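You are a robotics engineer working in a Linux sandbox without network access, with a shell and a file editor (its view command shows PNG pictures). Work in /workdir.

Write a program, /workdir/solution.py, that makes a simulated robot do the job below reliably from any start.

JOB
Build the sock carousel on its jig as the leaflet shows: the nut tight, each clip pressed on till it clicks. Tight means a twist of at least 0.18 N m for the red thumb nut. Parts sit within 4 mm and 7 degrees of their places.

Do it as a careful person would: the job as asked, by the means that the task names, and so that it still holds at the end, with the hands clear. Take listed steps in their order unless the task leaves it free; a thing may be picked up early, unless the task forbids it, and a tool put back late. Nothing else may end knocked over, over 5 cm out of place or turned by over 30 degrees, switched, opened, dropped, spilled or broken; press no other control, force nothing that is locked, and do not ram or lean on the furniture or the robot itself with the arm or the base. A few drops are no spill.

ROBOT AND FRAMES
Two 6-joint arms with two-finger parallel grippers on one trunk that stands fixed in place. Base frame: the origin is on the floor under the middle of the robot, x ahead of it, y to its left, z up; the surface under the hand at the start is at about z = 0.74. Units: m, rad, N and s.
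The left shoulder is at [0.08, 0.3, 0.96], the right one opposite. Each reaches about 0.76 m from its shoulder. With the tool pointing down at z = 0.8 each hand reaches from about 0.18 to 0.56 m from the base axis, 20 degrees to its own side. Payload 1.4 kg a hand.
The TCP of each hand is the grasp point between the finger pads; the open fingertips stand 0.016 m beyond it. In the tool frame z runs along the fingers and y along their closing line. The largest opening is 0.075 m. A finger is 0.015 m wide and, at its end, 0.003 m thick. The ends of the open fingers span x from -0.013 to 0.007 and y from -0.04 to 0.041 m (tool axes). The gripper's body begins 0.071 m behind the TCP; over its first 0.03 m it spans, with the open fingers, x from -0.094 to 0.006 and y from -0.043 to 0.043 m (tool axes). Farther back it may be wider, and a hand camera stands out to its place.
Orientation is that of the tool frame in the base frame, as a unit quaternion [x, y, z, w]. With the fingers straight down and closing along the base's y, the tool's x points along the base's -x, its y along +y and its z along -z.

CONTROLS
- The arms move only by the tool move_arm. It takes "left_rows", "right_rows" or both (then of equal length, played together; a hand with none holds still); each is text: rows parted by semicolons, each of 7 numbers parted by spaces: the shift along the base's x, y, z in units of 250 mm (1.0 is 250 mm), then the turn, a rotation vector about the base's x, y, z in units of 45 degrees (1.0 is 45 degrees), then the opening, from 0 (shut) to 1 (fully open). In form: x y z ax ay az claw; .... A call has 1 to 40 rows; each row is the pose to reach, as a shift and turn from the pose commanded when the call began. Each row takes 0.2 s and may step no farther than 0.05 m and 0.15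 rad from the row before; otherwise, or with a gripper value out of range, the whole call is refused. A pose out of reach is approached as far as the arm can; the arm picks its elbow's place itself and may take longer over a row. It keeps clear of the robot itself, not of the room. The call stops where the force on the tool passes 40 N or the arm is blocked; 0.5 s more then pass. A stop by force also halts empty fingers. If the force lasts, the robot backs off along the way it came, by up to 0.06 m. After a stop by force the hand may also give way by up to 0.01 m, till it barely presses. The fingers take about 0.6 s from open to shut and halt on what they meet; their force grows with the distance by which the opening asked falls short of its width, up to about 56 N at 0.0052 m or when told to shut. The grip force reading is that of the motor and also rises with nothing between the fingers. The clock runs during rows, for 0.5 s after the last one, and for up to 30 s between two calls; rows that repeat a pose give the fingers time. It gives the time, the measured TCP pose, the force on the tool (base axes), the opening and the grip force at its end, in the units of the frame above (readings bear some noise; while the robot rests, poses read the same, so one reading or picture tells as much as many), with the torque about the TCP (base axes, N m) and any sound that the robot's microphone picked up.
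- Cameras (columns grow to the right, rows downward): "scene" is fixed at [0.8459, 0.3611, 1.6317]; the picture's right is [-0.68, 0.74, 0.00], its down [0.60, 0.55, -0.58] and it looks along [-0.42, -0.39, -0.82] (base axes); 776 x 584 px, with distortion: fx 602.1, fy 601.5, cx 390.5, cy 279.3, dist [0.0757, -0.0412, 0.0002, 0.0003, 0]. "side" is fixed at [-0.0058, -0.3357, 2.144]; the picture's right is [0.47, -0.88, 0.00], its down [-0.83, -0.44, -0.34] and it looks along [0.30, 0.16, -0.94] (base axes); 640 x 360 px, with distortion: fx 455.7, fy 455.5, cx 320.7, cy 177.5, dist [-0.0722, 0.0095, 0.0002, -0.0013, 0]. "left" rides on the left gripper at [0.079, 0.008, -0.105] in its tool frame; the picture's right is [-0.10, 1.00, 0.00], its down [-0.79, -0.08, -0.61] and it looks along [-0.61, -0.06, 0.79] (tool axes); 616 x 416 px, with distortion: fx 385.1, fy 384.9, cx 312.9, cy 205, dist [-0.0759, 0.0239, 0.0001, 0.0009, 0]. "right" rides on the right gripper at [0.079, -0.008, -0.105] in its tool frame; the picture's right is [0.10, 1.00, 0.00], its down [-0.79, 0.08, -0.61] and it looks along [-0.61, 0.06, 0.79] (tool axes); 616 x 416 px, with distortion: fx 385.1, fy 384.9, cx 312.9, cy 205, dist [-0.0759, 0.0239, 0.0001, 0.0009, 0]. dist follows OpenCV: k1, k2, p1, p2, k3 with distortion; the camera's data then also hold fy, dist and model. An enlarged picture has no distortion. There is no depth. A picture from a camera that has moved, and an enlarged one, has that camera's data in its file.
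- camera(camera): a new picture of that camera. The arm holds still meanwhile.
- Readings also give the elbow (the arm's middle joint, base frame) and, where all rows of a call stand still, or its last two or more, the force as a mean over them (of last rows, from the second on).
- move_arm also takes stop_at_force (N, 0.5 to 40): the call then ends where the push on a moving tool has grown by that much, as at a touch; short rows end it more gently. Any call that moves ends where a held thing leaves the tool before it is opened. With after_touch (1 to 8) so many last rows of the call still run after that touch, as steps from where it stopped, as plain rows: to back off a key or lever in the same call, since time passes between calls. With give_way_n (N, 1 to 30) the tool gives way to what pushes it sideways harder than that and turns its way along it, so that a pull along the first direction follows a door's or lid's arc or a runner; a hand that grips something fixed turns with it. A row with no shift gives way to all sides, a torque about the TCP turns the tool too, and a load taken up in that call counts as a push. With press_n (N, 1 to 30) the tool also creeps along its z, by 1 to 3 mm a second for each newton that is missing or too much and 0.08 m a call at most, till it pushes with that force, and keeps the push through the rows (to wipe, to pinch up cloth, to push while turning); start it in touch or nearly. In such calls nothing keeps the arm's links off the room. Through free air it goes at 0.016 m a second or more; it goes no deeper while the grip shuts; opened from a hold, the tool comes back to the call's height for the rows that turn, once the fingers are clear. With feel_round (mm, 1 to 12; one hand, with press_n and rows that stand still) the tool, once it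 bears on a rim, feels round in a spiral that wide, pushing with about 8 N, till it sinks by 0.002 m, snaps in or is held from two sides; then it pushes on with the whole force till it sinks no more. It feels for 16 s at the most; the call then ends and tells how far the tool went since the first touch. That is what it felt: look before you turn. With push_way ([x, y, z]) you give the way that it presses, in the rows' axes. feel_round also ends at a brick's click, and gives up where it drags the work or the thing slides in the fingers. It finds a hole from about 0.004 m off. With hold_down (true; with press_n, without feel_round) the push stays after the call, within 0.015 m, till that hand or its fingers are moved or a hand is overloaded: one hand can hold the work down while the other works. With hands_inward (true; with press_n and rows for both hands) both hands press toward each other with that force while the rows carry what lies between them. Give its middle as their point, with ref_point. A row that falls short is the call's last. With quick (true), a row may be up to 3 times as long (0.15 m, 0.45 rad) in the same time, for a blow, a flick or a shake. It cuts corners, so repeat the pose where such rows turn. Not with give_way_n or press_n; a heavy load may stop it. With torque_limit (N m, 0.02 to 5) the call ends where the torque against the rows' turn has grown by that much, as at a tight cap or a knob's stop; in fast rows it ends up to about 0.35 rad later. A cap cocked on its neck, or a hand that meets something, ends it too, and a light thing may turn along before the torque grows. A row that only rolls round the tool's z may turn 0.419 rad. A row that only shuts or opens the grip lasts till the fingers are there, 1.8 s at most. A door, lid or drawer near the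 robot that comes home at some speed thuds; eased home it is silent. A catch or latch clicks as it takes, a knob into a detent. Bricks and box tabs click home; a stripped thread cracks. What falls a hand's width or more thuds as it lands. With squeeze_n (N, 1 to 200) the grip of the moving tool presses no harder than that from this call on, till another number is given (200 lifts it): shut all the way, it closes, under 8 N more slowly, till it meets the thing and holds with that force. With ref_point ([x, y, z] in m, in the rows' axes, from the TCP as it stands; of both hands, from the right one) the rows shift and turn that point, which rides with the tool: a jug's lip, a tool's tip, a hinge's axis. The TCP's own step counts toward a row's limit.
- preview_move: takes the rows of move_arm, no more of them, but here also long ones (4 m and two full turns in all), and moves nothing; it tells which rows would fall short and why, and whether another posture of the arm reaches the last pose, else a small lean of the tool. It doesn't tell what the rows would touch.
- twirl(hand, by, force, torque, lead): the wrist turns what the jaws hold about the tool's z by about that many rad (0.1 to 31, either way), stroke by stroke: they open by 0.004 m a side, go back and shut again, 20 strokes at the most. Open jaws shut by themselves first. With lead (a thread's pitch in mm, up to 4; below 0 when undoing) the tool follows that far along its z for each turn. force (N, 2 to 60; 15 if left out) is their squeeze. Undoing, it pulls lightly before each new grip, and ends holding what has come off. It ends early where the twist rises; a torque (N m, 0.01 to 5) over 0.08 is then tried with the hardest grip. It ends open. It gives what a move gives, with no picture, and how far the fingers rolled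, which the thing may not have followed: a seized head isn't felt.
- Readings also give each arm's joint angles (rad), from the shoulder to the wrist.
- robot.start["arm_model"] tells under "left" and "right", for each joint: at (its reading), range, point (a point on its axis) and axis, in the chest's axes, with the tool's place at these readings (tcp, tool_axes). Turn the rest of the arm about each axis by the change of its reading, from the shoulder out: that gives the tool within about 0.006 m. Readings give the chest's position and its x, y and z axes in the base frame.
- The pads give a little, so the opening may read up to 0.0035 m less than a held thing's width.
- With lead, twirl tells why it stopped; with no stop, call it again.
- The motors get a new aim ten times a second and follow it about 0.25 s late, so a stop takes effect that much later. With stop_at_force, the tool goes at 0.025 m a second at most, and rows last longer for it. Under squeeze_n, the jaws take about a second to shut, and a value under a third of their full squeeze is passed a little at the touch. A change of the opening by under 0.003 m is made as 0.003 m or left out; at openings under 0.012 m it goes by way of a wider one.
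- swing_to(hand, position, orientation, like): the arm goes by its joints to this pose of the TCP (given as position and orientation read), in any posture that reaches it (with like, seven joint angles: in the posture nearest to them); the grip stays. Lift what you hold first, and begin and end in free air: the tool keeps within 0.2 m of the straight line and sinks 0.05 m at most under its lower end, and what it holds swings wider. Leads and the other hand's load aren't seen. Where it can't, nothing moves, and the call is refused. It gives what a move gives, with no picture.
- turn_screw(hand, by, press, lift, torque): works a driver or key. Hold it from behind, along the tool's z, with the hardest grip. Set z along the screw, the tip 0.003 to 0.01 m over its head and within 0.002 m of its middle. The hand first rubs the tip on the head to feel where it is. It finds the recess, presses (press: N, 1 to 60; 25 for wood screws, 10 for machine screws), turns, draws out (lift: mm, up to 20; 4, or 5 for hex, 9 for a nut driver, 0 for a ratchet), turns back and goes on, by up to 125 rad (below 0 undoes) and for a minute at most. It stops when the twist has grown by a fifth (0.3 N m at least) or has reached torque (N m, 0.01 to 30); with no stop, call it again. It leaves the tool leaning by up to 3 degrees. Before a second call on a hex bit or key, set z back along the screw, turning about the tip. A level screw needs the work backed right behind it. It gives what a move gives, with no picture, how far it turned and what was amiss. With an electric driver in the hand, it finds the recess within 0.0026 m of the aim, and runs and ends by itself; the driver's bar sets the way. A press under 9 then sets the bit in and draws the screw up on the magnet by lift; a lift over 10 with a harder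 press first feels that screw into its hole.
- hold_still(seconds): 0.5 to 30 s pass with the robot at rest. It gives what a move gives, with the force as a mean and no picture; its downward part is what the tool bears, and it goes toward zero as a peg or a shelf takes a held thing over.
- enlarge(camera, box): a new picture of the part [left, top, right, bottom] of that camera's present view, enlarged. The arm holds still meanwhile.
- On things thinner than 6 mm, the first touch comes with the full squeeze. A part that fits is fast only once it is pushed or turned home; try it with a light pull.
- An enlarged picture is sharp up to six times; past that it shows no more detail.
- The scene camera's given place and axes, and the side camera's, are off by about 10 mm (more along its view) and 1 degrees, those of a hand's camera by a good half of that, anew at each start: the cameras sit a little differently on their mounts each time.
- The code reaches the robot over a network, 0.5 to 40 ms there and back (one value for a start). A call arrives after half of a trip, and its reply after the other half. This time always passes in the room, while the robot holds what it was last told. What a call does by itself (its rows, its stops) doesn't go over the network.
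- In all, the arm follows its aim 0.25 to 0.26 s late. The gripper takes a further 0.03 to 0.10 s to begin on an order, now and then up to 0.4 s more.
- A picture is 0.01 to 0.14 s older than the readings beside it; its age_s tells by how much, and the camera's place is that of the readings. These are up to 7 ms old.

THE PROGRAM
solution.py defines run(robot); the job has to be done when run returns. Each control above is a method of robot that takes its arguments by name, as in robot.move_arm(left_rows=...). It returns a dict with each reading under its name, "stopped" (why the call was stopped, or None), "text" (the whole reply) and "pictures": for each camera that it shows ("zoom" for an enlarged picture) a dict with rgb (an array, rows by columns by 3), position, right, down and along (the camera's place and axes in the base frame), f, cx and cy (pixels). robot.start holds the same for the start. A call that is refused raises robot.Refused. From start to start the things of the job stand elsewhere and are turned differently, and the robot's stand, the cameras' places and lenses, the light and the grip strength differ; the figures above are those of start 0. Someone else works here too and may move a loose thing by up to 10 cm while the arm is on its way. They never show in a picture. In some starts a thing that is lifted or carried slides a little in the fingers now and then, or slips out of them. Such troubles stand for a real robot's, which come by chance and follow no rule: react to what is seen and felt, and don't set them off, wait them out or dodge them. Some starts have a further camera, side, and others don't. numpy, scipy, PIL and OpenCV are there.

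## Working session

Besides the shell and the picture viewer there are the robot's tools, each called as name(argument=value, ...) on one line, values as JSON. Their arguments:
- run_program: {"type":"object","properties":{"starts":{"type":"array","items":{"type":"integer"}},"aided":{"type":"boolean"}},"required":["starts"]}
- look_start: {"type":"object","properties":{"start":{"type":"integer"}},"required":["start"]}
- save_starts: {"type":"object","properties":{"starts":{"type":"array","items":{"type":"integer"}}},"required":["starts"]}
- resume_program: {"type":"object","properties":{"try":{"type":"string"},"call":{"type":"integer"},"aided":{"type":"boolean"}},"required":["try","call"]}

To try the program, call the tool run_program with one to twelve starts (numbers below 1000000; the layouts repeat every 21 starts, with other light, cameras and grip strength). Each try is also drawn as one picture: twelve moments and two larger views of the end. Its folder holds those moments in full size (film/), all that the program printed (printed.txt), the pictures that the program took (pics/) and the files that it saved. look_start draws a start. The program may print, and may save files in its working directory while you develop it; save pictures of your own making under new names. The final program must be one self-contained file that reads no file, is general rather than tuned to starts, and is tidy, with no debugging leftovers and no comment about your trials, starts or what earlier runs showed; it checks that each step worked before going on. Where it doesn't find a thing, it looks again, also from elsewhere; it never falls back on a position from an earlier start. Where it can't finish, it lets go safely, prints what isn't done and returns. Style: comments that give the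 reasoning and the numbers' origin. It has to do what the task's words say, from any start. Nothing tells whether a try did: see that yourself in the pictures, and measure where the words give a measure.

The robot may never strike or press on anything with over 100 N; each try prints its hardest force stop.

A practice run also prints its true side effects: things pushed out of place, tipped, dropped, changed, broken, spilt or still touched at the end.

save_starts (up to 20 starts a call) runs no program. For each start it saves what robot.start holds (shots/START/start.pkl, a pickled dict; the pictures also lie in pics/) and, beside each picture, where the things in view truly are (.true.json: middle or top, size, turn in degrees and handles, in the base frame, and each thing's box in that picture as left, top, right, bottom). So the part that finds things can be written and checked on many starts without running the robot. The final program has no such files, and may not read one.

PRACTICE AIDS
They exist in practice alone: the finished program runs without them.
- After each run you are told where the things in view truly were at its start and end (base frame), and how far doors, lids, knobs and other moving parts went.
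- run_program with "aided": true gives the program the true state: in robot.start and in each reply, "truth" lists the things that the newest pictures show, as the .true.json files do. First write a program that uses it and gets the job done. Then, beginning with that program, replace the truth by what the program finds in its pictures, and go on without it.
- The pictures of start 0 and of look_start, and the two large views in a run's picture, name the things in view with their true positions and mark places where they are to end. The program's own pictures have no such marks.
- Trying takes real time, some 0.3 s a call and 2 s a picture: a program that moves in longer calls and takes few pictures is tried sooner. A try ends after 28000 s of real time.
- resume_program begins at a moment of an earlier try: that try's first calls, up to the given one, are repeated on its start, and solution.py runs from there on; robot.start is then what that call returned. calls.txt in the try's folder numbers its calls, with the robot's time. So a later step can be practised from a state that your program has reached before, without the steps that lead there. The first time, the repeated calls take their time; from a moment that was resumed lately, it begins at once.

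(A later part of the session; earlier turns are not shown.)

```bash
cd /workdir && cat src/55_room.py src/60_hand.py src/70_cell.py
```

```text
# ---------------------------------------------------------------- keeping clear

def hand_balls(hand, opening):
    """Balls (x, y, z, radius) that cover a gripper and its camera, in the tool's frame."""
    return hand_balls_mm(hand, round(opening / MM))


@functools.lru_cache(maxsize=None)
def hand_balls_mm(hand, opening):
    points, opening = [], opening * MM
    for k, piece in enumerate(fingers(opening)):
        # Close together at the fingertips, which work beside thin pegs.
        step = (3, 5, 8, 12, 12)[k % 5] * MM
        for along in np.linspace(0, 1, int((piece[0, 2] - piece[4, 2]) / step) + 2)[:-1]:
            ring = piece[:4] + along * (piece[4:] - piece[:4])
            for front, back in (ring[[0, 2]], ring[[1, 3]]):
                points += list(np.linspace(front, back, int((front[0] - back[0]) / step) + 2))
    half = opening / 2 / MM + 15
    balls = [(x, y, -62, 12) for x in (-4, -24, -44, -64, -85) for y in (-half, 0, half)]
    balls += [(x, y, -80, 11) for x in (-4, -24, -44, -64, -85) for y in (-37, -18, 0, 18, 37)]
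    balls += [(-44, 0, z, 32) for z in (-105, -130)] + [(-85, 0, z, 24) for z in (-105, -125)]
    balls += [(85, 8 * SIDE[hand], -112, 19)] + [(x, 8 * SIDE[hand], -130 + x / 5, 8) for x in range(-10, 70, 13)]
    return np.vstack([np.c_[points, np.zeros(len(points))], np.array(balls) * MM])


def arm_balls(hand, q):
    """Balls that cover an arm from its elbow to its wrist, for a posture or many."""
    out = np.stack([np.cos(q[..., 0]), -SIDE[hand] * np.sin(q[..., 0]), 0 * q[..., 0]], -1)

    def lean(angle):
        return np.sin(angle)[..., None] * out + np.cos(angle)[..., None] * Z

    pitch = q[..., 1:4].sum(axis=-1)
    elbow = arm_base(hand) + 0.02 * out + UPPER_ARM * lean(q[..., 1])
    knuckle = elbow + FOREARM * lean(q[..., 1] + q[..., 2] - FOREARM_KINK)
    wrist = knuckle + WRIST * lean(pitch)
    centres = [elbow + (knuckle - elbow) * k / 5 for k in range(6)] + [wrist, wrist + 0.04 * lean(pitch - np.pi / 2)]
    centres = np.stack(centres, -2)
    return np.concatenate([centres, np.full(centres.shape[:-1] + (1,), 0.04)], -1)


def carried(tools, balls):
    """Balls of the tool's frame in the room, for a pose or many."""
    centres = np.einsum("...ij,nj->...ni", tools[..., :3, :3], balls[:, :3]) + tools[..., None, :3, 3]
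    return np.concatenate([centres, np.broadcast_to(balls[:, 3:], centres.shape[:-1] + (1,))], -1)


def clearance(balls, solids, enough=0.04):
    """The least distance from each cloud of balls to the solids, up to enough."""
    centres, radii = balls[..., :3], balls[..., 3]
    least = np.full(balls.shape[:-2], enough)
    low, high = (centres - radii[..., None]).min(axis=-2), (centres + radii[..., None]).max(axis=-2)
    for solid in solids:
        reach = np.abs(solid.place[:3, :3]) @ solid.half + enough
        near = np.all((low < solid.place[:3, 3] + reach) & (high > solid.place[:3, 3] - reach), axis=-1)
        if near.any():
            least[near] = np.minimum(least[near], (solid.distance(centres[near]) - radii[near]).min(axis=-1))
    return least


def own_room(hand, q, balls):
    """The distance from balls that a hand carries to its own arm's base and upper arm."""
    shoulder, elbow = arm_base(hand), arm_balls(hand, q)[..., :1, :3]
    centres, radii, upper = balls[..., :3] - shoulder, balls[..., 3], elbow - shoulder
    along = np.clip((centres * upper).sum(axis=-1, keepdims=True) / (upper * upper).sum(axis=-1, keepdims=True), 0, 1)
    to_base = solid_post(65, -80, 60).distance(centres)
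    return (np.minimum(np.linalg.norm(centres - along * upper, axis=-1) - 0.05, to_base) - radii).min(axis=-1)


TABLE_SOLID = solid_box(-2000, 2000, -2000, 2000, 0, TABLE / MM)


def strain(q):
    """How awkward postures are: near 0 for easy ones, and infinite within 3 degrees of a joint's
    end or with the elbow all but straight."""
    low = np.where(np.arange(6) == 2, FOREARM_KINK + 0.15, LOW)
    room = np.nan_to_num(np.minimum(q - low, HIGH - q))
    cost = (np.maximum(1 - room / [0.3, 0.3, 0.6, 0.25, 0.5, 0.3], 0) ** 2).sum(axis=-1)
    return np.where(room.min(axis=-1) > 0.05, cost, np.inf)


# ---------------------------------------------------------------- moving a hand

WIDEST = 75 * MM


class Trouble(Exception):
    """A step didn't work; whoever catches this looks again and tries anew."""


class Hand:
    """One arm. Poses that go in and out are true ones; the calibration turns them into readings."""

    def __init__(self, robot, name, calibration):
        self.robot, self.name, self.calibration = robot, name, calibration
        self.q, self.trail, self.reply = None, np.zeros(6), None
        self.held = self.grip = None
        self.note(robot.start)
        self.opening = self.width
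        self.any_view = View(robot.start["pictures"][name], name)

    def note(self, reply):
        self.reply = reply
        self.read = pose(reply[self.name + "_position"], Rotation.from_quat(reply[self.name + "_orientation"]).as_matrix())
        q = inverse(self.name, self.read)
        if np.isnan(q).any():
            q = np.delete(reply[self.name + "_joint angles"], 2)
        if self.q is not None:
            # A joint that turns back takes up its slack within about 0.006 rad.
            self.trail = np.clip(self.trail + (q - self.q) / 0.003, -1, 1)
        self.q, self.width = q, reply[self.name + "_grip_width"]
        return reply

    @property
    def tool(self):
        return self.calibration.tool(self.name, self.q, self.trail)

    def zoom(self, points, margin):
        """An enlarged picture of some points, with a margin in metres round them."""
        view = self.any_view
        seen = apply(inv(self.tool @ self.calibration.mount(self.name)), points)
        uv = np.clip(view.pixels(seen), 0, view.size - 1)
        half = (np.ptp(uv, axis=0) / 2 + margin * view.f / seen[:, 2].mean()) / view.size
        half = np.clip(half.max(), 0.125, 0.49) * view.size
        middle = np.clip((uv.min(axis=0) + uv.max(axis=0)) / 2, half, view.size - 1 - half)
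        return self.look([*(middle - half), *(middle + half)])

    def look(self, box=None):
        if box is None:
            view = View(self.robot.camera(camera=self.name)["pictures"][self.name], self.name)
        else:
            view = View(self.robot.enlarge(camera=self.name, box=[int(b) for b in box])["pictures"]["zoom"], self.name)
        view.q = inverse(self.name, view.given @ inv(MOUNT[self.name]))
        view.terms = Calibration.terms(self.name, view.q, self.trail)
        view.pose, view.opening = self.calibration.camera(view), self.width
        return view

    def play(self, steps, **options):
        """Plays rows; a step is a shift and a turn from the pose commanded so far."""
        claw = np.clip(self.opening / WIDEST, 0, 1)
        rows = "; ".join(" ".join(f"{v:.6f}" for v in (*(s[:3] / 0.25), *(s[3:] / (45 * DEG)), claw)) for s in steps)
        reply = self.note(self.robot.move_arm(**{self.name + "_rows": rows}, **options))
        if "out of reach" in reply["text"]:
            raise Trouble(f"the {self.name} arm can't reach a pose")
        return reply

    def slide(self, step, pace=0.03, rest=0, **options):
        """Moves straight by a step, pace metres to the row."""
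        count = int(max(norm(step[:3]) / pace, norm(step[3:]) / 0.12)) + 1
        return self.play([step * min(k / count, 1) for k in range(1, count + rest + 1)], **options)

    def step_to(self, tool):
        """The step that brings the tool truly to a pose, with the slack that the joints take up."""
        turning = inverse(self.name, inv(self.calibration.base(self.name)) @ tool) - inverse(self.name, inv(self.calibration.base(self.name)) @ self.tool)
        q = self.calibration.joints(self.name, tool, np.clip(self.trail + turning / 0.0008, -1, 1))
        if np.isnan(q).any():
            raise Trouble("a pose is out of reach")
        return gap(self.read, forward(self.name, q))

    def settle(self, tool, within=1 * MM, pace=0.03, tries=4):
        """Goes straight to a pose, and makes up for what the soft joints leave undone."""
        for _ in range(tries):
            miss = gap(self.tool, tool)
            if norm(miss[:3]) < within and norm(miss[3:]) < 0.5 * DEG + within / 0.2:
                break
            if self.slide(self.step_to(tool), pace)["stopped"]:
                raise Trouble("the arm was stopped: " + str(self.reply["stopped"]))
        return gap(self.tool, tool)

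    def sweep(self, postures):
        """Follows straight lines in joint angles through the postures."""
        path = np.vstack([np.linspace(a, b, int(np.abs(b - a).max() / 0.015) + 2)[1:]
                          for a, b in zip([self.q] + postures, postures)])
        poses = [forward(self.name, q) for q in path]
        while poses:
            steps, last, origin = [], np.zeros(6), self.read
            # A row may step 0.05 m and 0.15 rad; the first and last ones are shorter, to ease the arm.
            while poses and len(steps) < 39 and norm(last[3:]) < 2.5:
                ease = 0.55 if not steps or len(poses) < 8 else 1.0
                step = gap(origin, poses.pop(0))
                while poses:
                    ahead = gap(origin, poses[0])
                    if norm((ahead - last)[:3]) > 0.048 * ease or norm((ahead - last)[3:]) > 0.145 * ease:
                        break
                    step = ahead
                    poses.pop(0)
                steps.append(step)
                last = step
            if self.play(steps)["stopped"]:
                raise Trouble("the arm was stopped: " + str(self.reply["stopped"]))

    def open(self, opening, **options):
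        self.opening = opening
        return self.play([np.zeros(6)], **options)

    def balls(self, opening=None):
        balls = hand_balls(self.name, max(self.width, self.opening) if opening is None else opening)
        return balls if self.held is None else np.vstack([balls, carried(self.grip, self.held.kind.balls)])

    def solids(self):
        """This arm as an obstacle to the other one."""
        balls = np.vstack([arm_balls(self.name, self.q), carried(self.tool, np.array([(-10, 0, -10, 45), (-44, 0, -70, 80), (85, 0, -112, 25)]) * MM),
                           np.c_[np.linspace(arm_base(self.name), chain(self.name, self.q)[1][2], 4), np.full(4, 0.05)]])
        return [Solid(pose(b[:3]), -np.full(3, b[3] / MM + 15), np.full(3, b[3] / MM + 15), True) for b in balls]


# ---------------------------------------------------------------- the work place

def aimed(z, x_hint):
    """Axes with this z, and x as near to the hint as can be."""
    z = unit(np.asarray(z, float))
    x = unit(x_hint - (x_hint @ z) * z)
    return np.array([x, np.cross(z, x), z]).T


class Part:
    def __init__(self, kind, place):
        self.kind, self.place = kind, place
        self.fitted, self.sharp = False, 0.0

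    @property
    def middle(self):
        return apply(self.place, self.kind.middle)

    def solids(self):
        return [s.at(self.place) for s in self.kind.solids]


class Cell:
    """The robot, and what it knows of the things on the table."""

    # Drawn in and turned outward, a hand is clear of the table and of the other arm's work.
    PARKED = np.array([-0.6, -0.25, 1.75, 1.3, np.pi / 2, 0])

    def __init__(self, robot):
        self.robot, self.calibration = robot, Calibration()
        self.hands = {name: Hand(robot, name, self.calibration) for name in SIDE}
        self.leaflet = self.board = None
        self.parts = []
        self.jig_known = self.slots_known = False
        self.random = np.random.default_rng(0)

    @property
    def jig(self):
        return self.calibration.jig

    def other(self, hand):
        return self.hands["left" if hand.name == "right" else "right"]

    def obstacles(self, without=()):
        solids = [TABLE_SOLID] + TRUNK_SOLIDS
        for place, pieces in ((self.jig if self.jig_known else None, JIG_SOLIDS), (self.leaflet, LEAFLET_SOLIDS), (self.board, BOARD_SOLIDS)):
            solids += [s.at(place) for s in pieces if place is not None]
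        held = [hand.held for hand in self.hands.values()]
        return solids + [s for part in self.parts if part not in held and part not in without for s in part.solids()]

    def room_at(self, hand, postures, balls, solids):
        """The clearance of an arm in each posture."""
        tools = np.array([self.calibration.tool(hand.name, q) for q in postures])
        postures, balls = np.array(postures), carried(tools, balls)
        return np.minimum(clearance(np.concatenate([balls, arm_balls(hand.name, postures)], axis=1), solids),
                          own_room(hand.name, postures, balls) + 10 * MM)

    def route(self, hand, goal, margin):
        """Postures to pass on the way to goal, or None. An end may have less room than the
        margin; the way then has to gain room as it leaves that end."""
        balls, solids = hand.balls(), self.obstacles() + self.other(hand).solids()
        ends = np.minimum(self.room_at(hand, [hand.q, goal], balls, solids), margin) - 1.5 * MM

        def free(a, b):
            path = np.linspace(a, b, int(np.abs(b - a).max() / 0.04) + 3)
            need = np.minimum(ends[0] + 0.05 * np.abs(path - hand.q).max(axis=1), ends[1] + 0.05 * np.abs(path - goal).max(axis=1))
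            return np.all(self.room_at(hand, path, balls, solids) >= np.minimum(need, margin))

        def raised(q, height):
            high = inverse(hand.name, shift(z=height) @ forward(hand.name, q))
            return high if np.isfinite(strain(high)) else drawn_in(q, height / 0.3)

        def drawn_in(q, share):
            return q + share * (np.r_[q[0], 0.1, 1.5, 1.3, q[4:]] - q)

        ways = [[goal]]
        for lift, amounts in ((raised, (0.04, 0.09, 0.15)), (drawn_in, (0.5, 1))):
            for amount in amounts:
                first, last = lift(hand.q, amount), lift(goal, amount)
                ways += [[lift((hand.q + goal) / 2, amount), goal], [first, goal], [last, goal], [first, last, goal]]
        ways += [[raised(hand.q, 0.06), drawn_in(self.random.uniform(np.minimum(hand.q, goal), np.maximum(hand.q, goal)), self.random.random()),
                  raised(goal, 0.06), goal] for _ in range(20)]
        return next((way for way in ways if all(free(a, b) for a, b in zip([hand.q] + way, way))), None)

    def travel(self, hand, goal, margin=15 * MM):
        """Takes a hand to a posture through free air; the other one makes room first."""
        other = self.other(hand)
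        if other.held is None and goal is not self.PARKED and np.abs(other.q - self.PARKED).max() > 0.2:
            path = np.linspace(hand.q, goal, 6)
            near = clearance(np.concatenate([carried(np.array([forward(hand.name, q) for q in path]), hand.balls()),
                                             arm_balls(hand.name, path)], axis=1), other.solids(), 0.1)
            if near.min() < 0.1:
                self.travel(other, self.PARKED)
        way = self.route(hand, goal, margin) or self.route(hand, goal, margin / 2)
        if way is None:
            raise Trouble(f"no free way for the {hand.name} arm")
        hand.sweep(way)

    def fixed_views(self):
        views = []
        for name in self.robot.start["pictures"]:
            if name not in SIDE:
                view = View(self.robot.camera(camera=name)["pictures"][name], name)
                view.pose = self.calibration.camera(view)
                views.append(view)
        return views

    # ------------------------------------------------------------ finding the jig, and calibrating on it

    def blockers(self, view, without=()):
        """What may stand between a camera and a thing, in the camera's frame."""
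        back = inv(view.pose)
        things = [(part.kind.shape, back @ part.place, 1.5 * MM) for part in self.parts
                  if part not in without and view.inside(view.project(part.middle), -150)
                  and all(part is not hand.held for hand in self.hands.values())]
        if view.camera in SIDE:
            hand, own = self.hands[view.camera], inv(self.calibration.mount(view.camera))
            things.append((hand_shape(view.opening), own, 1.2 * MM))
            if hand.held is not None and hand.held not in without:
                things.append((hand.held.kind.shape, own @ hand.grip, 2 * MM))
        return things

    def sight_fingers(self, view):
        """The fingers in a hand's own picture tell where its camera sits."""
        shape = Shape(fingers(view.opening, 4))
        shape.sharp[:] = False
        seen = inv(self.calibration.mount(view.camera))
        offset, _ = Edges(view, shape, seen, spacing=3).best_shift(28)
        seen = nudge(seen, np.r_[offset / view.f * 0.12, 0, 0, 0, 0])
        x, covariance, (score,) = fit_edges([(view, shape, lambda x: nudge(seen, x), ())], [5 * MM] * 3 + [1 * DEG] * 3, (14, 9, 5, 3))
        if score > 0.45:
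            self.calibration.add(view, "hand", nudge(seen, x), covariance + np.diag([0.3 * MM] * 3 + [0.3 * DEG] * 3) ** 2)
            view.pose = self.calibration.camera(view)
        return score > 0.45

    def sight_jig(self, view):
        """Fits the jig to a view, and adds that to the calibration. Tells whether it was seen."""
        seen, unsure = self.calibration.expect(view, "jig")
        blockers = self.blockers(view)
        doubt = np.sqrt(unsure[0, 0] + unsure[1, 1]) / seen[2, 3] * view.f
        hub = HUB if not any(part.fitted for part in self.parts) else None
        if doubt > 6:
            offset, _ = Edges(view, RIM, seen, blockers).best_shift(int(min(3.5 * doubt, 130)))
            moved = np.r_[(view.pixels(seen[:3, 3]) + offset - view.centre) / view.f, 1]
            seen = pose(rotation=rot(np.cross(unit(seen[:3, 3]), unit(moved)))) @ seen
            x, _, _ = fit_edges([(view, RIM, lambda x: nudge(seen, x), blockers)], [0.01, 0.01, 0.02, 0.07, 0.07, 0.07], (24, 16, 10, 5))
            seen = nudge(seen, x)
        if hub and (doubt > 6 or np.trace(unsure[3:, 3:]) > (2 * DEG) ** 2):
            turns = np.arange(-36, 36, 3) * DEG
            scores = [Edges(view, hub, seen @ turn(Z, a), blockers, 2.5).best_shift(3)[1] for a in turns]
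            seen = seen @ turn(Z, turns[np.argmax(scores)])
        targets = [(view, shape, lambda x: nudge(seen, x), blockers) for shape in (RIM, hub) if shape]
        x, covariance, scores = fit_edges(targets, [5 * MM] * 3 + [3 * DEG] * 3, (8, 5, 3))
        if scores[0] < 0.3 or scores[-1] < 0.25:
            return False
        self.calibration.add(view, "jig", nudge(seen, x), covariance)
        view.pose = self.calibration.camera(view)
        return True

    def viewpoints(self, hand, point, distances, count):
        """Random postures from which a hand's camera has a point just above its fingertips."""
        tools = []
        for _ in range(count):
            lean = rot(np.r_[self.random.uniform(-0.8, 0.8, 2), 0])
            axes = lean @ rot(Z * self.random.uniform(-np.pi, np.pi)) @ DOWN
            camera = pose(rotation=axes) @ self.calibration.mount(hand.name)
            ray = unit(np.array([self.random.uniform(-0.2, 0.2), self.random.uniform(-0.3, -0.2), 1]))
            tools.append(pose(point - apply(camera, ray * self.random.uniform(*distances)), axes))
        postures = self.calibration.rough_joints(hand.name, np.array(tools))
        return postures[strain(postures) < 0.8]

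    def calibrate(self, hand, count=8):
        """Looks at the jig from the postures that teach most about this arm."""
        solids = self.obstacles()
        postures = self.viewpoints(hand, self.jig[:3, 3], (0.2, 0.42), 1500)[:150]
        room = self.room_at(hand, postures, hand_balls(hand.name, WIDEST), solids)
        views = []
        for q in postures[room > 0.035]:
            view = SimpleNamespace(camera=hand.name, q=q, terms=Calibration.terms(hand.name, q, np.zeros(6)))
            camera = self.calibration.camera(view)
            view.steep, view.distance = -unit(self.jig[:3, 3] - camera[:3, 3])[2], norm(self.jig[:3, 3] - camera[:3, 3])
            if view.steep > 0.55:
                views.append(view)
        seen = own = 0

        def worth(view):
            if seen == 0:
                return view.steep - 3 * abs(view.distance - 0.3) - 0.1 * np.abs(view.q - hand.q).max()
            _, rates, noise = self.calibration.predict(view, "jig")
            noise = noise + np.diag([1.5 * MM] * 3 + [0.6 * DEG] * 3) ** 2 * view.distance ** 2
            gain = np.linalg.slogdet(np.eye(6) + np.linalg.solve(noise, rates @ self.calibration.covariance @ rates.T))[1]
            return gain - 0.15 * gain * np.abs(view.q - hand.q).max()

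        for _ in range(2 * count):
            if seen == count or not views:
                break
            goal = views.pop(int(np.argmax([worth(v) for v in views]))).q
            hand.opening = (WIDEST, 45 * MM)[min(own, 1)]
            self.travel(hand, goal, 30 * MM)
            view = hand.look()
            if own < 2:
                own += self.sight_fingers(view)
            seen += self.sight_jig(view)
        if seen < 3:
            raise Trouble(f"the {hand.name} camera doesn't find the jig")

    def locate_jig(self):
        """Finds the jig roughly: in the first pictures, then with the arms out of the way, then
        with the hands' cameras from several places."""
        views = [View(picture, name) for name, picture in self.robot.start["pictures"].items()]
        for hand in self.hands.values():
            self.travel(hand, self.PARKED)
        fixed = self.fixed_views()
        finds = [find_rim(view) for view in views + fixed]
        for name, azimuth in (("left", 0.4), ("right", 0.4), ("left", -0.1), ("right", -0.1), ("left", 0.8), ("right", 0.8)):
            # The board and the floor score up to about 0.4.
            if max(score for _, score in finds) > 0.55:
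                break
            self.travel(self.hands[name], np.array([azimuth, 0, 1.3, 1.3, np.pi / 2, 0]))
            finds.append(find_rim(self.hands[name].look()))
        middle, score = max(finds, key=lambda find: find[1])
        if score < 0.45:
            raise Trouble("the jig isn't to be seen")
        self.calibration.jig_guess, self.jig_known = pose(middle), True
        self.leaflet, _ = find_leaflet(fixed, middle)

    def work_area(self):
        """Spots on the table, 2 cm apart, where a part may lie within reach."""
        spots = grid_of(np.arange(-0.05, 0.85, 0.02), np.arange(-0.9, 0.9, 0.02), [TABLE + 6 * MM])
        reach = np.min([np.linalg.norm((spots - arm_base(name))[:, :2], axis=1) for name in SIDE], axis=0)
        ahead, aside, _ = apply(inv(self.leaflet), spots).T
        return spots[(reach < 0.74) & (np.linalg.norm((spots - self.jig[:3, 3])[:, :2], axis=1) > 0.11)
                     & ((ahead < 0) | (np.abs(aside) > 0.22)) & ((spots[:, 0] > 0.15) | (np.abs(spots[:, 1]) > 0.44))]

    def overlooks(self, hand, spots):
        """Postures from which a hand's camera looks down on the table from about 0.35 m."""
        solids, views = self.obstacles(), []
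        aims = spots[self.random.integers(len(spots), size=40)]
        postures = np.vstack([self.viewpoints(hand, aim, (0.3, 0.45), 40)[:3] for aim in aims])
        for q in postures[self.room_at(hand, postures, hand_balls(hand.name, 0), solids) > 0.035] if len(postures) else []:
            view = copy.copy(hand.any_view)
            view.q, view.opening, view.pose = q, 0.0, self.calibration.tool(hand.name, q) @ self.calibration.mount(hand.name)
            rays = spots - view.pose[:3, 3]
            distance = np.linalg.norm(rays, axis=1)
            view.shown = self.in_sight(view, spots) & (distance < 0.56) & (-rays[:, 2] > 0.62 * distance)
            views.append(view)
        return views
```

```bash
cd /workdir && cat src/75_parts.py src/80_plan.py
```

```text
# ---------------------------------------------------------------- finding the parts

def colour_map(view, colour):
    """How surely each pixel has a part's colour, from 0 to 1. The limits lie midway between the
    parts' tints and those of the table and the wood, in light and in shadow."""
    light, red, yellow = view.tones.transpose(2, 0, 1)
    if colour == "green":
        return ramp(-red, 0.12, 0.26) * ramp(yellow, -0.15, -0.03)
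    if colour == "blue":
        return ramp(-yellow, 0.12, 0.26) * ramp(-red, 0.08, 0.2)
    if colour == "red":
        return ramp(red - 0.6 * yellow, 0.22, 0.4)
    if colour == "yellow":
        return ramp(yellow - 1.25 * red, 0.25, 0.42) * ramp(red, -0.12, -0.02) * ramp(yellow, 0.3, 0.45)
    return ramp(-np.hypot(red, yellow), -0.3, -0.2) * ramp(light, 4.3, 4.7)


def silhouette(view, shape, place, grow=0):
    mask = np.zeros(view.rgb.shape[:2], np.uint8)
    for piece in shape.pieces:
        seen = apply(inv(view.pose) @ place, piece)
        if seen[:, 2].min() > 0.005:
            cv2.fillConvexPoly(mask, cv2.convexHull(np.clip(view.pixels(seen), -3e4, 3e4).round().astype(np.int32)), 1)
    return cv2.dilate(mask, np.ones((2 * grow + 1, 2 * grow + 1), np.uint8)) > 0


class Finder(Cell):
    """Keeps the list of parts in step with what the pictures show."""

    def support(self, spot):
        """The height of what a thing lies on at this spot."""
        x, y, _ = apply(inv(self.board), spot)
        return TABLE + BOARD_TOP * MM * (abs(x) < 0.145 and abs(y) < 0.064)

    def by_board(self, spot):
        """Whether a clip with its middle here could lean on the board's edge or on a peg of it."""
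        x, y, _ = apply(inv(self.board), spot)
        return abs(x) < 0.175 and abs(y) < 0.094

    def screens(self, view):
        """The big things that may hide a part from a camera, in the room's frame."""
        things = [(RIM, self.jig), (STAND, self.jig), (LEAFLET, self.leaflet), (SHELF, np.eye(4))]
        if view.camera in SIDE:
            things.append((hand_shape(view.opening), view.pose @ inv(self.calibration.mount(view.camera))))
        return things

    def fit_part(self, views, kind, guess, spread, schedule, without=()):
        """Lays a part on the edges of views. spread is given for a shift and a turn about its
        middle, in the guess's own axes. Returns its place and how well it fits, from 0 to 1."""
        centre, back = guess @ pose(kind.middle), pose(-kind.middle)
        targets = []
        for view in views:
            eye = inv(view.pose)
            blockers = self.blockers(view, without) + [(RIM, eye @ self.jig, 1 * MM)] * int(centre[2, 3] < JIG_TOP)
            targets.append((view, kind.shape, lambda x, eye=eye: eye @ centre @ twist(x) @ back, blockers))
        if not kind.round and not kind.stands(guess):
            # The long edges tell nothing about the place along them: that is searched for.
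            x, _, _ = fit_edges(targets, spread, schedule[:2], spacing=3.0)
            centre = centre @ twist(x)
            centre = centre @ twist(search_edges(*targets[0], np.outer(np.arange(-14, 15) * MM, np.r_[kind.length, 0, 0, 0]), MM)[0])
            schedule = schedule[1:]
        x, _, scores = fit_edges(targets, spread, schedule, spacing=3.0)
        place = centre @ twist(x) @ back
        return place, float(np.mean(scores)) + (self.hole_evidence(views[0], place) if kind is ARM else 0)

    def hole_evidence(self, view, place):
        """An arm's two ends differ in little else than that the hole is dark."""
        points = apply(place, np.array([(0, 0, ARM_TOP), (6, 0, ARM_TOP), (-6, 0, ARM_TOP)]) * MM)
        if place[2, 2] < 0.8 or not self.in_sight(view, points, 2).all():
            return 0.0
        light = sample(view.tones, view.project(points)[:, None])[:, 0, 0]
        return 0.2 * float(ramp(light[1:].mean() - light[0], 0.1, 0.4)) - 0.1

    def resting_spread(self, kind, place, height=1.2):
        """How far a fit may take a part from a resting place, in the part's axes."""
        leaning = kind in CLIPS and self.by_board(apply(place, kind.middle))
        room = np.diag([4 * MM, 4 * MM, (5 if leaning else height) * MM] + [(8 if leaning else 0.7) * DEG] * 2 + [(0.01 if kind.round else 10) * DEG]) ** 2
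        return both(place.T) @ room @ both(place)

    def colour_share(self, view, colours, part_points):
        """The share of a part's points that are in sight, and the mean colour at them."""
        shown = self.in_sight(view, part_points, 3)
        return shown.mean(), sample(colours, view.project(part_points[shown])[:, None]).mean() if shown.any() else 0.0

    def settle_on(self, view, kind, spot, yaw, without=()):
        """The resting place near a spot and heading, either way round, that fits a view best."""
        scale = view.f / norm(spot - view.pose[:3, 3])
        schedule = [max(3, int(mm * MM * scale)) for mm in (4, 2.5, 1.2)] + [3]
        fits = []
        for rest in kind.rests:
            for flip in (0,) if kind.round else (0, np.pi):
                guess = pose((*spot[:2], self.support(spot)), rot(Z * (yaw + flip))) @ rest
                fits.append(self.fit_part([view], kind, guess, self.resting_spread(kind, guess), schedule, without))
        return sorted(fits, key=lambda fit: -fit[1])

    def blob_guesses(self, view, kind, colours, unknown):
        """Spots and headings at which a part's body would cover its colour best, blob by blob."""
        count, labels, stats, centres = cv2.connectedComponentsWithStats((colours > 0.5).astype(np.uint8))
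        height = apply(kind.rests[0], kind.middle)[2]
        flat = apply(kind.rests[0], kind.body)
        length, width = np.ptp(apply(kind.rests[0], kind.shape.corners), axis=0)[:2] / 2
        around = np.array([(x, y * (width + 5 * MM), height) for x in np.linspace(-length, length, 8) for y in (1, -1)]
                          + [(x * (length + 4 * MM), y * width / 2, height) for x in (1, -1) for y in (-1, -0.3, 0.3, 1)])
        for k in 1 + np.argsort(-stats[1:, 4]):
            spot = view.on_level(centres[k], TABLE + height)
            scale = view.f / norm(spot - view.pose[:3, 3])
            if view.rays(centres[k])[2] > -0.4 or not self.on_table(spot) or stats[k, 4] < 1.1 * length * width * scale ** 2:
                continue
            pixels = np.argwhere(labels == k)[:, ::-1]
            spots = view.on_level(pixels[self.random.integers(len(pixels), size=250)], self.support(spot) + height) - height * Z
            best = None
            for yaw in [0] if kind.round else np.arange(0, 180, 5) * DEG:
                inner, outer = (view.project(spots[:, None] + p @ rot(Z * yaw).T) for p in (flat, around))
                score = sample(colours + 0.5 * unknown, inner).mean(axis=1) - 0.6 * sample(colours, outer).mean(axis=1)
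                if best is None or score.max() > best[0]:
                    best = score.max(), spots[score.argmax()], yaw
            if best[0] > 0.4:
                yield best[1:]

    def disc_guesses(self, view, colours):
        """The white disc hardly stands out from the table; its dark hole does."""
        cell = 1.5 * MM
        xs, ys = np.arange(-0.26, 0.4, cell), np.arange(-0.65, 0.7, cell)
        spots = apply(self.table, grid_of(xs, ys, [12 * MM])).reshape(len(xs), len(ys), 3)
        uv = np.clip(view.project(spots), -9, 9999)
        light, plain = sample(view.tones, uv)[..., 0], (sample(colours, uv) * view.inside(uv)).astype(np.float32)
        radius = np.hypot(*np.mgrid[-16:17, -16:17]) * cell / MM

        def mean(image, inner, outer):
            ring = ((radius >= inner) & (radius < outer)).astype(np.float32)
            return cv2.filter2D(image, -1, ring / ring.sum())

        score = (mean(light, 6.5, 10.5) - mean(light, 0, 3.5)) * (mean(plain, 7, 22) > 0.85)
        for _ in range(3):
            i, j = np.unravel_index(score.argmax(), score.shape)
            if score[i, j] > 0.12 and self.in_sight(view, spots[i, j][None])[0]:
                yield spots[i, j] - 12 * MM * Z, 0.0
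            score[max(i - 12, 0):i + 13, max(j - 12, 0):j + 13] = 0

    def observe(self, view, kinds=KINDS):
        """Drops the loose parts that a view shows to be gone, finds anew those that it shows
        better than any view before, and adds those that are new."""
        hidden = np.any([silhouette(view, shape, place, 2) for shape, place in self.screens(view)], axis=0)
        for kind in kinds:
            colours = (colour_map(view, kind.colour) * ~hidden).astype(np.float32)
            doubted = []
            for part in [p for p in self.parts if p.kind is kind]:
                distance = norm(part.middle - view.pose[:3, 3])
                shown, colour = self.colour_share(view, colours, apply(part.place, kind.body))
                if self.is_loose(part) and shown > 0.5 and distance < 0.6 and (colour < 0.3 or shown ** 2 * view.f / distance > 1.1 * part.sharp):
                    self.parts.remove(part)
                    doubted.append((part, colour))
            for part in self.parts:
                if part.kind is kind:
                    colours[silhouette(view, kind.shape, part.place, 3)] = 0
            found = []
            for _ in range(3):
                guesses = self.disc_guesses(view, colours) if kind is DISC else self.blob_guesses(view, kind, colours, hidden.astype(np.float32))
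                added = [part for part in (self.add_part(view, kind, colours, *guess) for guess in guesses) if part]
                for part in added:
                    colours[silhouette(view, kind.shape, part.place, 3)] = 0
                found += added
                if not added or kind.count == 1:
                    break
            for part, colour in doubted:
                again = min(found, key=lambda p: norm(p.middle - part.middle), default=None)
                if again and norm(again.middle - part.middle) < 25 * MM:
                    found.remove(again)
                    part.place, part.sharp = again.place, again.sharp
                    self.parts[self.parts.index(again)] = part
                elif colour > 0.3 and kind is not DISC:
                    self.parts.append(part)

    def add_part(self, view, kind, colours, spot, yaw):
        distance = norm(spot - view.pose[:3, 3])
        if distance > 0.62:
            return None
        place, score = self.settle_on(view, kind, spot, yaw)[0]
        part = Part(kind, place)
        shown, colour = self.colour_share(view, colours, apply(place, kind.body))
        twin = any(p.kind is kind and min(s.distance(part.middle) for s in p.solids()) < 2 * MM for p in self.parts)
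        if twin or shown < 0.55 or colour < 0.55 or score < 0.25:
            return None
        part.sharp = shown ** 2 * view.f / distance
        self.parts.append(part)
        return part

    def lengthwise(self, part):
        """The heading of a lying part's length."""
        return heading(part.place[:3, 2 if part.kind in CLIPS else 0])

    def is_loose(self, part):
        return not part.fitted and all(part is not hand.held for hand in self.hands.values())

    def on_table(self, spot, margin=-0.02):
        x, y, _ = apply(inv(self.table), spot)
        return -0.235 + margin < x < 0.43 - margin and abs(y) < 0.7 - margin

    def in_sight(self, view, spots, border=12):
        """Which spots a view shows, with no finger, jig, leaflet or shelf before them."""
        shown = view.inside(view.project(spots), border) & (apply(inv(view.pose), spots)[:, 2] > 0.05)
        for shape, place in self.screens(view):
            shown[shown] = ~shape.hides(apply(inv(place), view.pose[:3, 3]), apply(inv(place), spots[shown]), 1 * MM)
        return shown


# ---------------------------------------------------------------- choosing grasps

# The middle of a pad's contact, and the corners of a fingertip, in the tool's frame.
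PAD = np.array([0.5, 0, 10]) * MM
TIP = np.array([(6.2, 0, 15.5), (-4.5, 0, 15.5), (-17.9, 0, 2.4)]) * MM
HOVER = 40 * MM


def grips_on(kind, place):
    """Where a part at rest can be taken: a point, a closing line and the width there (in the
    part's frame), the height that the fingertips stay above, and a cost."""
    floor = apply(place, kind.shape.corners)[:, 2].min()
    level = [axis for axis in (X, Y, Z) if abs((place[:3, :3] @ axis)[2]) < 0.5]
    if kind.round:
        point, width, under = (8.5, 24, 4) if kind is DISC else (11, 28, 5)
        return [(point * MM * Z, rot(Z * a) @ X, width * MM, floor + under * MM, 0) for a in np.arange(0, 180, 15) * DEG]
    if kind is ARM:
        # Near the hole, the push on the pin has little lever to turn the arm in the fingers.
        return [(np.array([x, 0, 5.5]) * MM, axis, (13.8 if axis is Y else 11) * MM, floor, (x - 22) / 60)
                for x in (22, 29, 37, 66, 80) for axis in level if axis is not X]
    shares = ((0.5, 0), (0.62, 0.3)) if kind.stands(place) else ((0.72, 0), (0.6, 0.15), (0.45, 0.4), (0.25, 0.7))
    return [(share * kind.high[2] * Z, axis, 2 * kind.high[0] - 1.5 * MM, floor, cost)
            for share, cost in shares for axis in level if axis is not Z]


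def grasps_of(kind, place):
    """Tool poses in a part's frame, leaning about the closing line by any angle that may be of use."""
    grasps = []
    for point, axis, width, floor, cost in grips_on(kind, place):
        for way in (1, -1):
            line = way * place[:3, :3] @ axis
            upright = aimed(-Z + (Z @ line) * line, np.cross(line, -Z))
            for lean in np.arange(-48, 49, 6) * DEG:
                axes = rot(line * lean) @ upright
                tool = pose(apply(place, point) - axes @ PAD, axes)
                tool[2, 3] += max(floor + 1.5 * MM - apply(tool, TIP)[:, 2].min(), 0)
                tool = inv(place) @ tool
                # With the camera on the far side from an arm's hole, the fingers hide the pin.
                blind = kind is ARM and tool[0, 0] > 0
                grasps.append(SimpleNamespace(tool=tool, width=width, lean=lean, cost=cost + 0.3 * lean ** 2 + 0.6 * blind))
    return grasps


def with_margin(balls):
    """The farther a point is from the fingertips, the less exactly its place is known."""
    return balls + np.outer(0.5 * MM + 0.05 * np.maximum(15 * MM - balls[:, 2], 0), [0, 0, 0, 1])


def backed(tool, distance):
    return tool @ shift(z=-distance)


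class Planner(Finder):
    """Chooses a hand and a grasp that serve both to take a part and to put it in its place."""

    def effort(self, hand, tools):
        return strain(self.calibration.rough_joints(hand.name, tools))

    def room_for(self, hand, tools, balls, solids):
        """The least clearance of a hand and its arm over some poses, also from the arm itself."""
        tools = np.array(tools)
        postures = self.calibration.rough_joints(hand.name, tools)
        if not np.isfinite(strain(postures)).all():
            return -1.0
        balls = carried(tools, balls)
        return min(clearance(balls, solids).min(), clearance(arm_balls(hand.name, postures), solids).min() - 12 * MM,
                   own_room(hand.name, postures, balls).min())

    def opening_for(self, hand, tool, width, solids):
        """The widest useful opening with which the fingers pass the neighbours on their way in
        or out, and the cost of the squeeze. None if there is no room."""
        way = [backed(tool, d * HOVER) for d in (0, 0.2, 0.5, 1)]
        for spare, cost in ((8, 0), (6, 0.1), (4, 0.4), (2.5, 1.0)):
            opening = width + 2 * spare * MM
            balls = with_margin(hand_balls(hand.name, opening))
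            if self.room_for(hand, way, balls, solids) > 0:
                # What merely is under the fingertips doesn't count as near.
                near = clearance(carried(shift(z=3 * MM) @ tool, balls), solids)
                return opening, cost + 0.6 * float(1 - ramp(near, 0, 3 * MM))
        return None, np.inf

    def way_out(self, hand, kind, tool, grasp, solids):
        """A shift that takes a gripped part clear: straight up, or else back along the fingers."""
        balls = np.vstack([with_margin(hand_balls(hand.name, grasp.width)), carried(inv(grasp.tool), kind.balls)])
        away = unit((tool[:3, 3] - self.jig[:3, 3]) * [1, 1, 0])
        for way in (Z, -tool[:3, 2], unit(Z + away), unit(Z + X), unit(0.5 * Z + away), unit(0.5 * Z + X)):
            if self.room_for(hand, [pose(way * d * HOVER) @ tool for d in (0.3, 0.6, 1)], balls, solids) > -0.5 * MM:
                return way * HOVER
        return None

    def take_effort(self, hand, places, grasps):
        tools = np.asarray(places)[..., None, :, :] @ np.array([g.tool for g in grasps])
        return self.effort(hand, tools) + self.effort(hand, backed(tools, HOVER)) + [g.cost for g in grasps]

    def put_effort(self, hand, goals, grasps):
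        tools = np.asarray(goals)[:, None] @ np.array([g.tool for g in grasps])
        return self.effort(hand, tools) + self.effort(hand, shift(z=HOVER) @ tools)

    def plan(self, part, place, goals, prices=0.0, then=None, limit=5.0):
        """The cheapest way to take a part from a place to one of the goals, or None.

        prices are the goals' own costs. then(goal) gives the cost of what is to follow, where
        the price was only a first guess at it."""
        kind, solids, grasps = part.kind, self.obstacles([part]), grasps_of(part.kind, place)
        prices, options = np.broadcast_to(prices, len(goals)), []
        for hand in self.hands.values():
            first = self.take_effort(hand, place, grasps)
            some = np.flatnonzero(first < limit)
            if len(some):
                costs = first[some] + self.put_effort(hand, goals, [grasps[i] for i in some]) + prices[:, None]
                options += [(costs[j, i], hand, some[i], j) for j, i in np.argwhere(costs < limit)]
        options.sort(key=lambda option: option[0])
        takes, sequels, best, tried = {}, {}, None, 0
        for cost, hand, i, j in options:
            if cost >= limit - 0.1 or tried > (60 if best else 600):
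                break
            grasp = grasps[i]
            if (hand, i) not in takes:
                opening, extra = self.opening_for(hand, place @ grasp.tool, grasp.width, solids)
                out = self.way_out(hand, kind, place @ grasp.tool, grasp, solids) if opening else None
                takes[hand, i] = opening, out, np.inf if out is None else extra + 0.3 * (1 - out[2] / HOVER)
            opening, out, extra = takes[hand, i]
            cost += extra
            if cost + sequels.get(j, 0) >= limit:
                continue
            tried += 1
            if self.room_for(hand, [shift(z=d * HOVER) @ goals[j] @ grasp.tool for d in (0, 0.4, 1)],
                             with_margin(hand_balls(hand.name, grasp.width)), solids) < 0:
                continue
            release, extra = self.opening_for(hand, goals[j] @ grasp.tool, grasp.width, solids)
            cost += extra / 2
            if then and cost < limit and j not in sequels:
                sequels[j] = max(then(goals[j]) - prices[j], 0)
            cost += sequels.get(j, 0)
            if cost < limit:
                limit = cost
                best = SimpleNamespace(cost=cost, hand=hand, part=part, place=place, grasp=grasp, opening=opening, out=out,
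                                       goal=goals[j], release=release, final=then is None)
        return best

    def plan_via(self, part, place, stops, goals, limit=8.0):
        """A plan to set a part down at one of the stops, from which it can be taken to a goal."""
        if not len(stops):
            return None
        grasps = grasps_of(part.kind, stops[0])
        prices = np.min([self.take_effort(hand, stops, grasps) + self.put_effort(hand, goals, grasps).min(axis=0)
                         for hand in self.hands.values()], axis=(0, 2))

        def then(stop):
            sequel = self.plan(part, stop, goals)
            return sequel.cost if sequel else np.inf

        return self.plan(part, place, stops, prices, then, limit)

    def table_stops(self, part):
        """Places on the bare table, well clear of everything, where a part can be laid."""
        kind, solids = part.kind, self.obstacles([part])[1:]
        rest = min(kind.rests, key=lambda rest: norm(rest[2, :3] - part.place[2, :3]))
        spots = grid_of(np.arange(0.26, 0.56, 0.04), np.arange(-0.56, 0.57, 0.04), [TABLE + 10 * MM])
        room = clearance(np.c_[spots, 0 * spots[:, 0]][:, None], solids, 0.1)
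        spots = spots[(room > 0.035) & [self.on_table(s, 0.07) for s in spots]]
        spots = spots[self.random.permutation(len(spots))[:40]]
        stops = np.array([on_table(x, y, yaw) @ rest for x, y, _ in spots for yaw in np.arange(0, 360, 30) * DEG])
        return stops[clearance(carried(stops, kind.balls), solids) > 0.022] if len(stops) else stops
```

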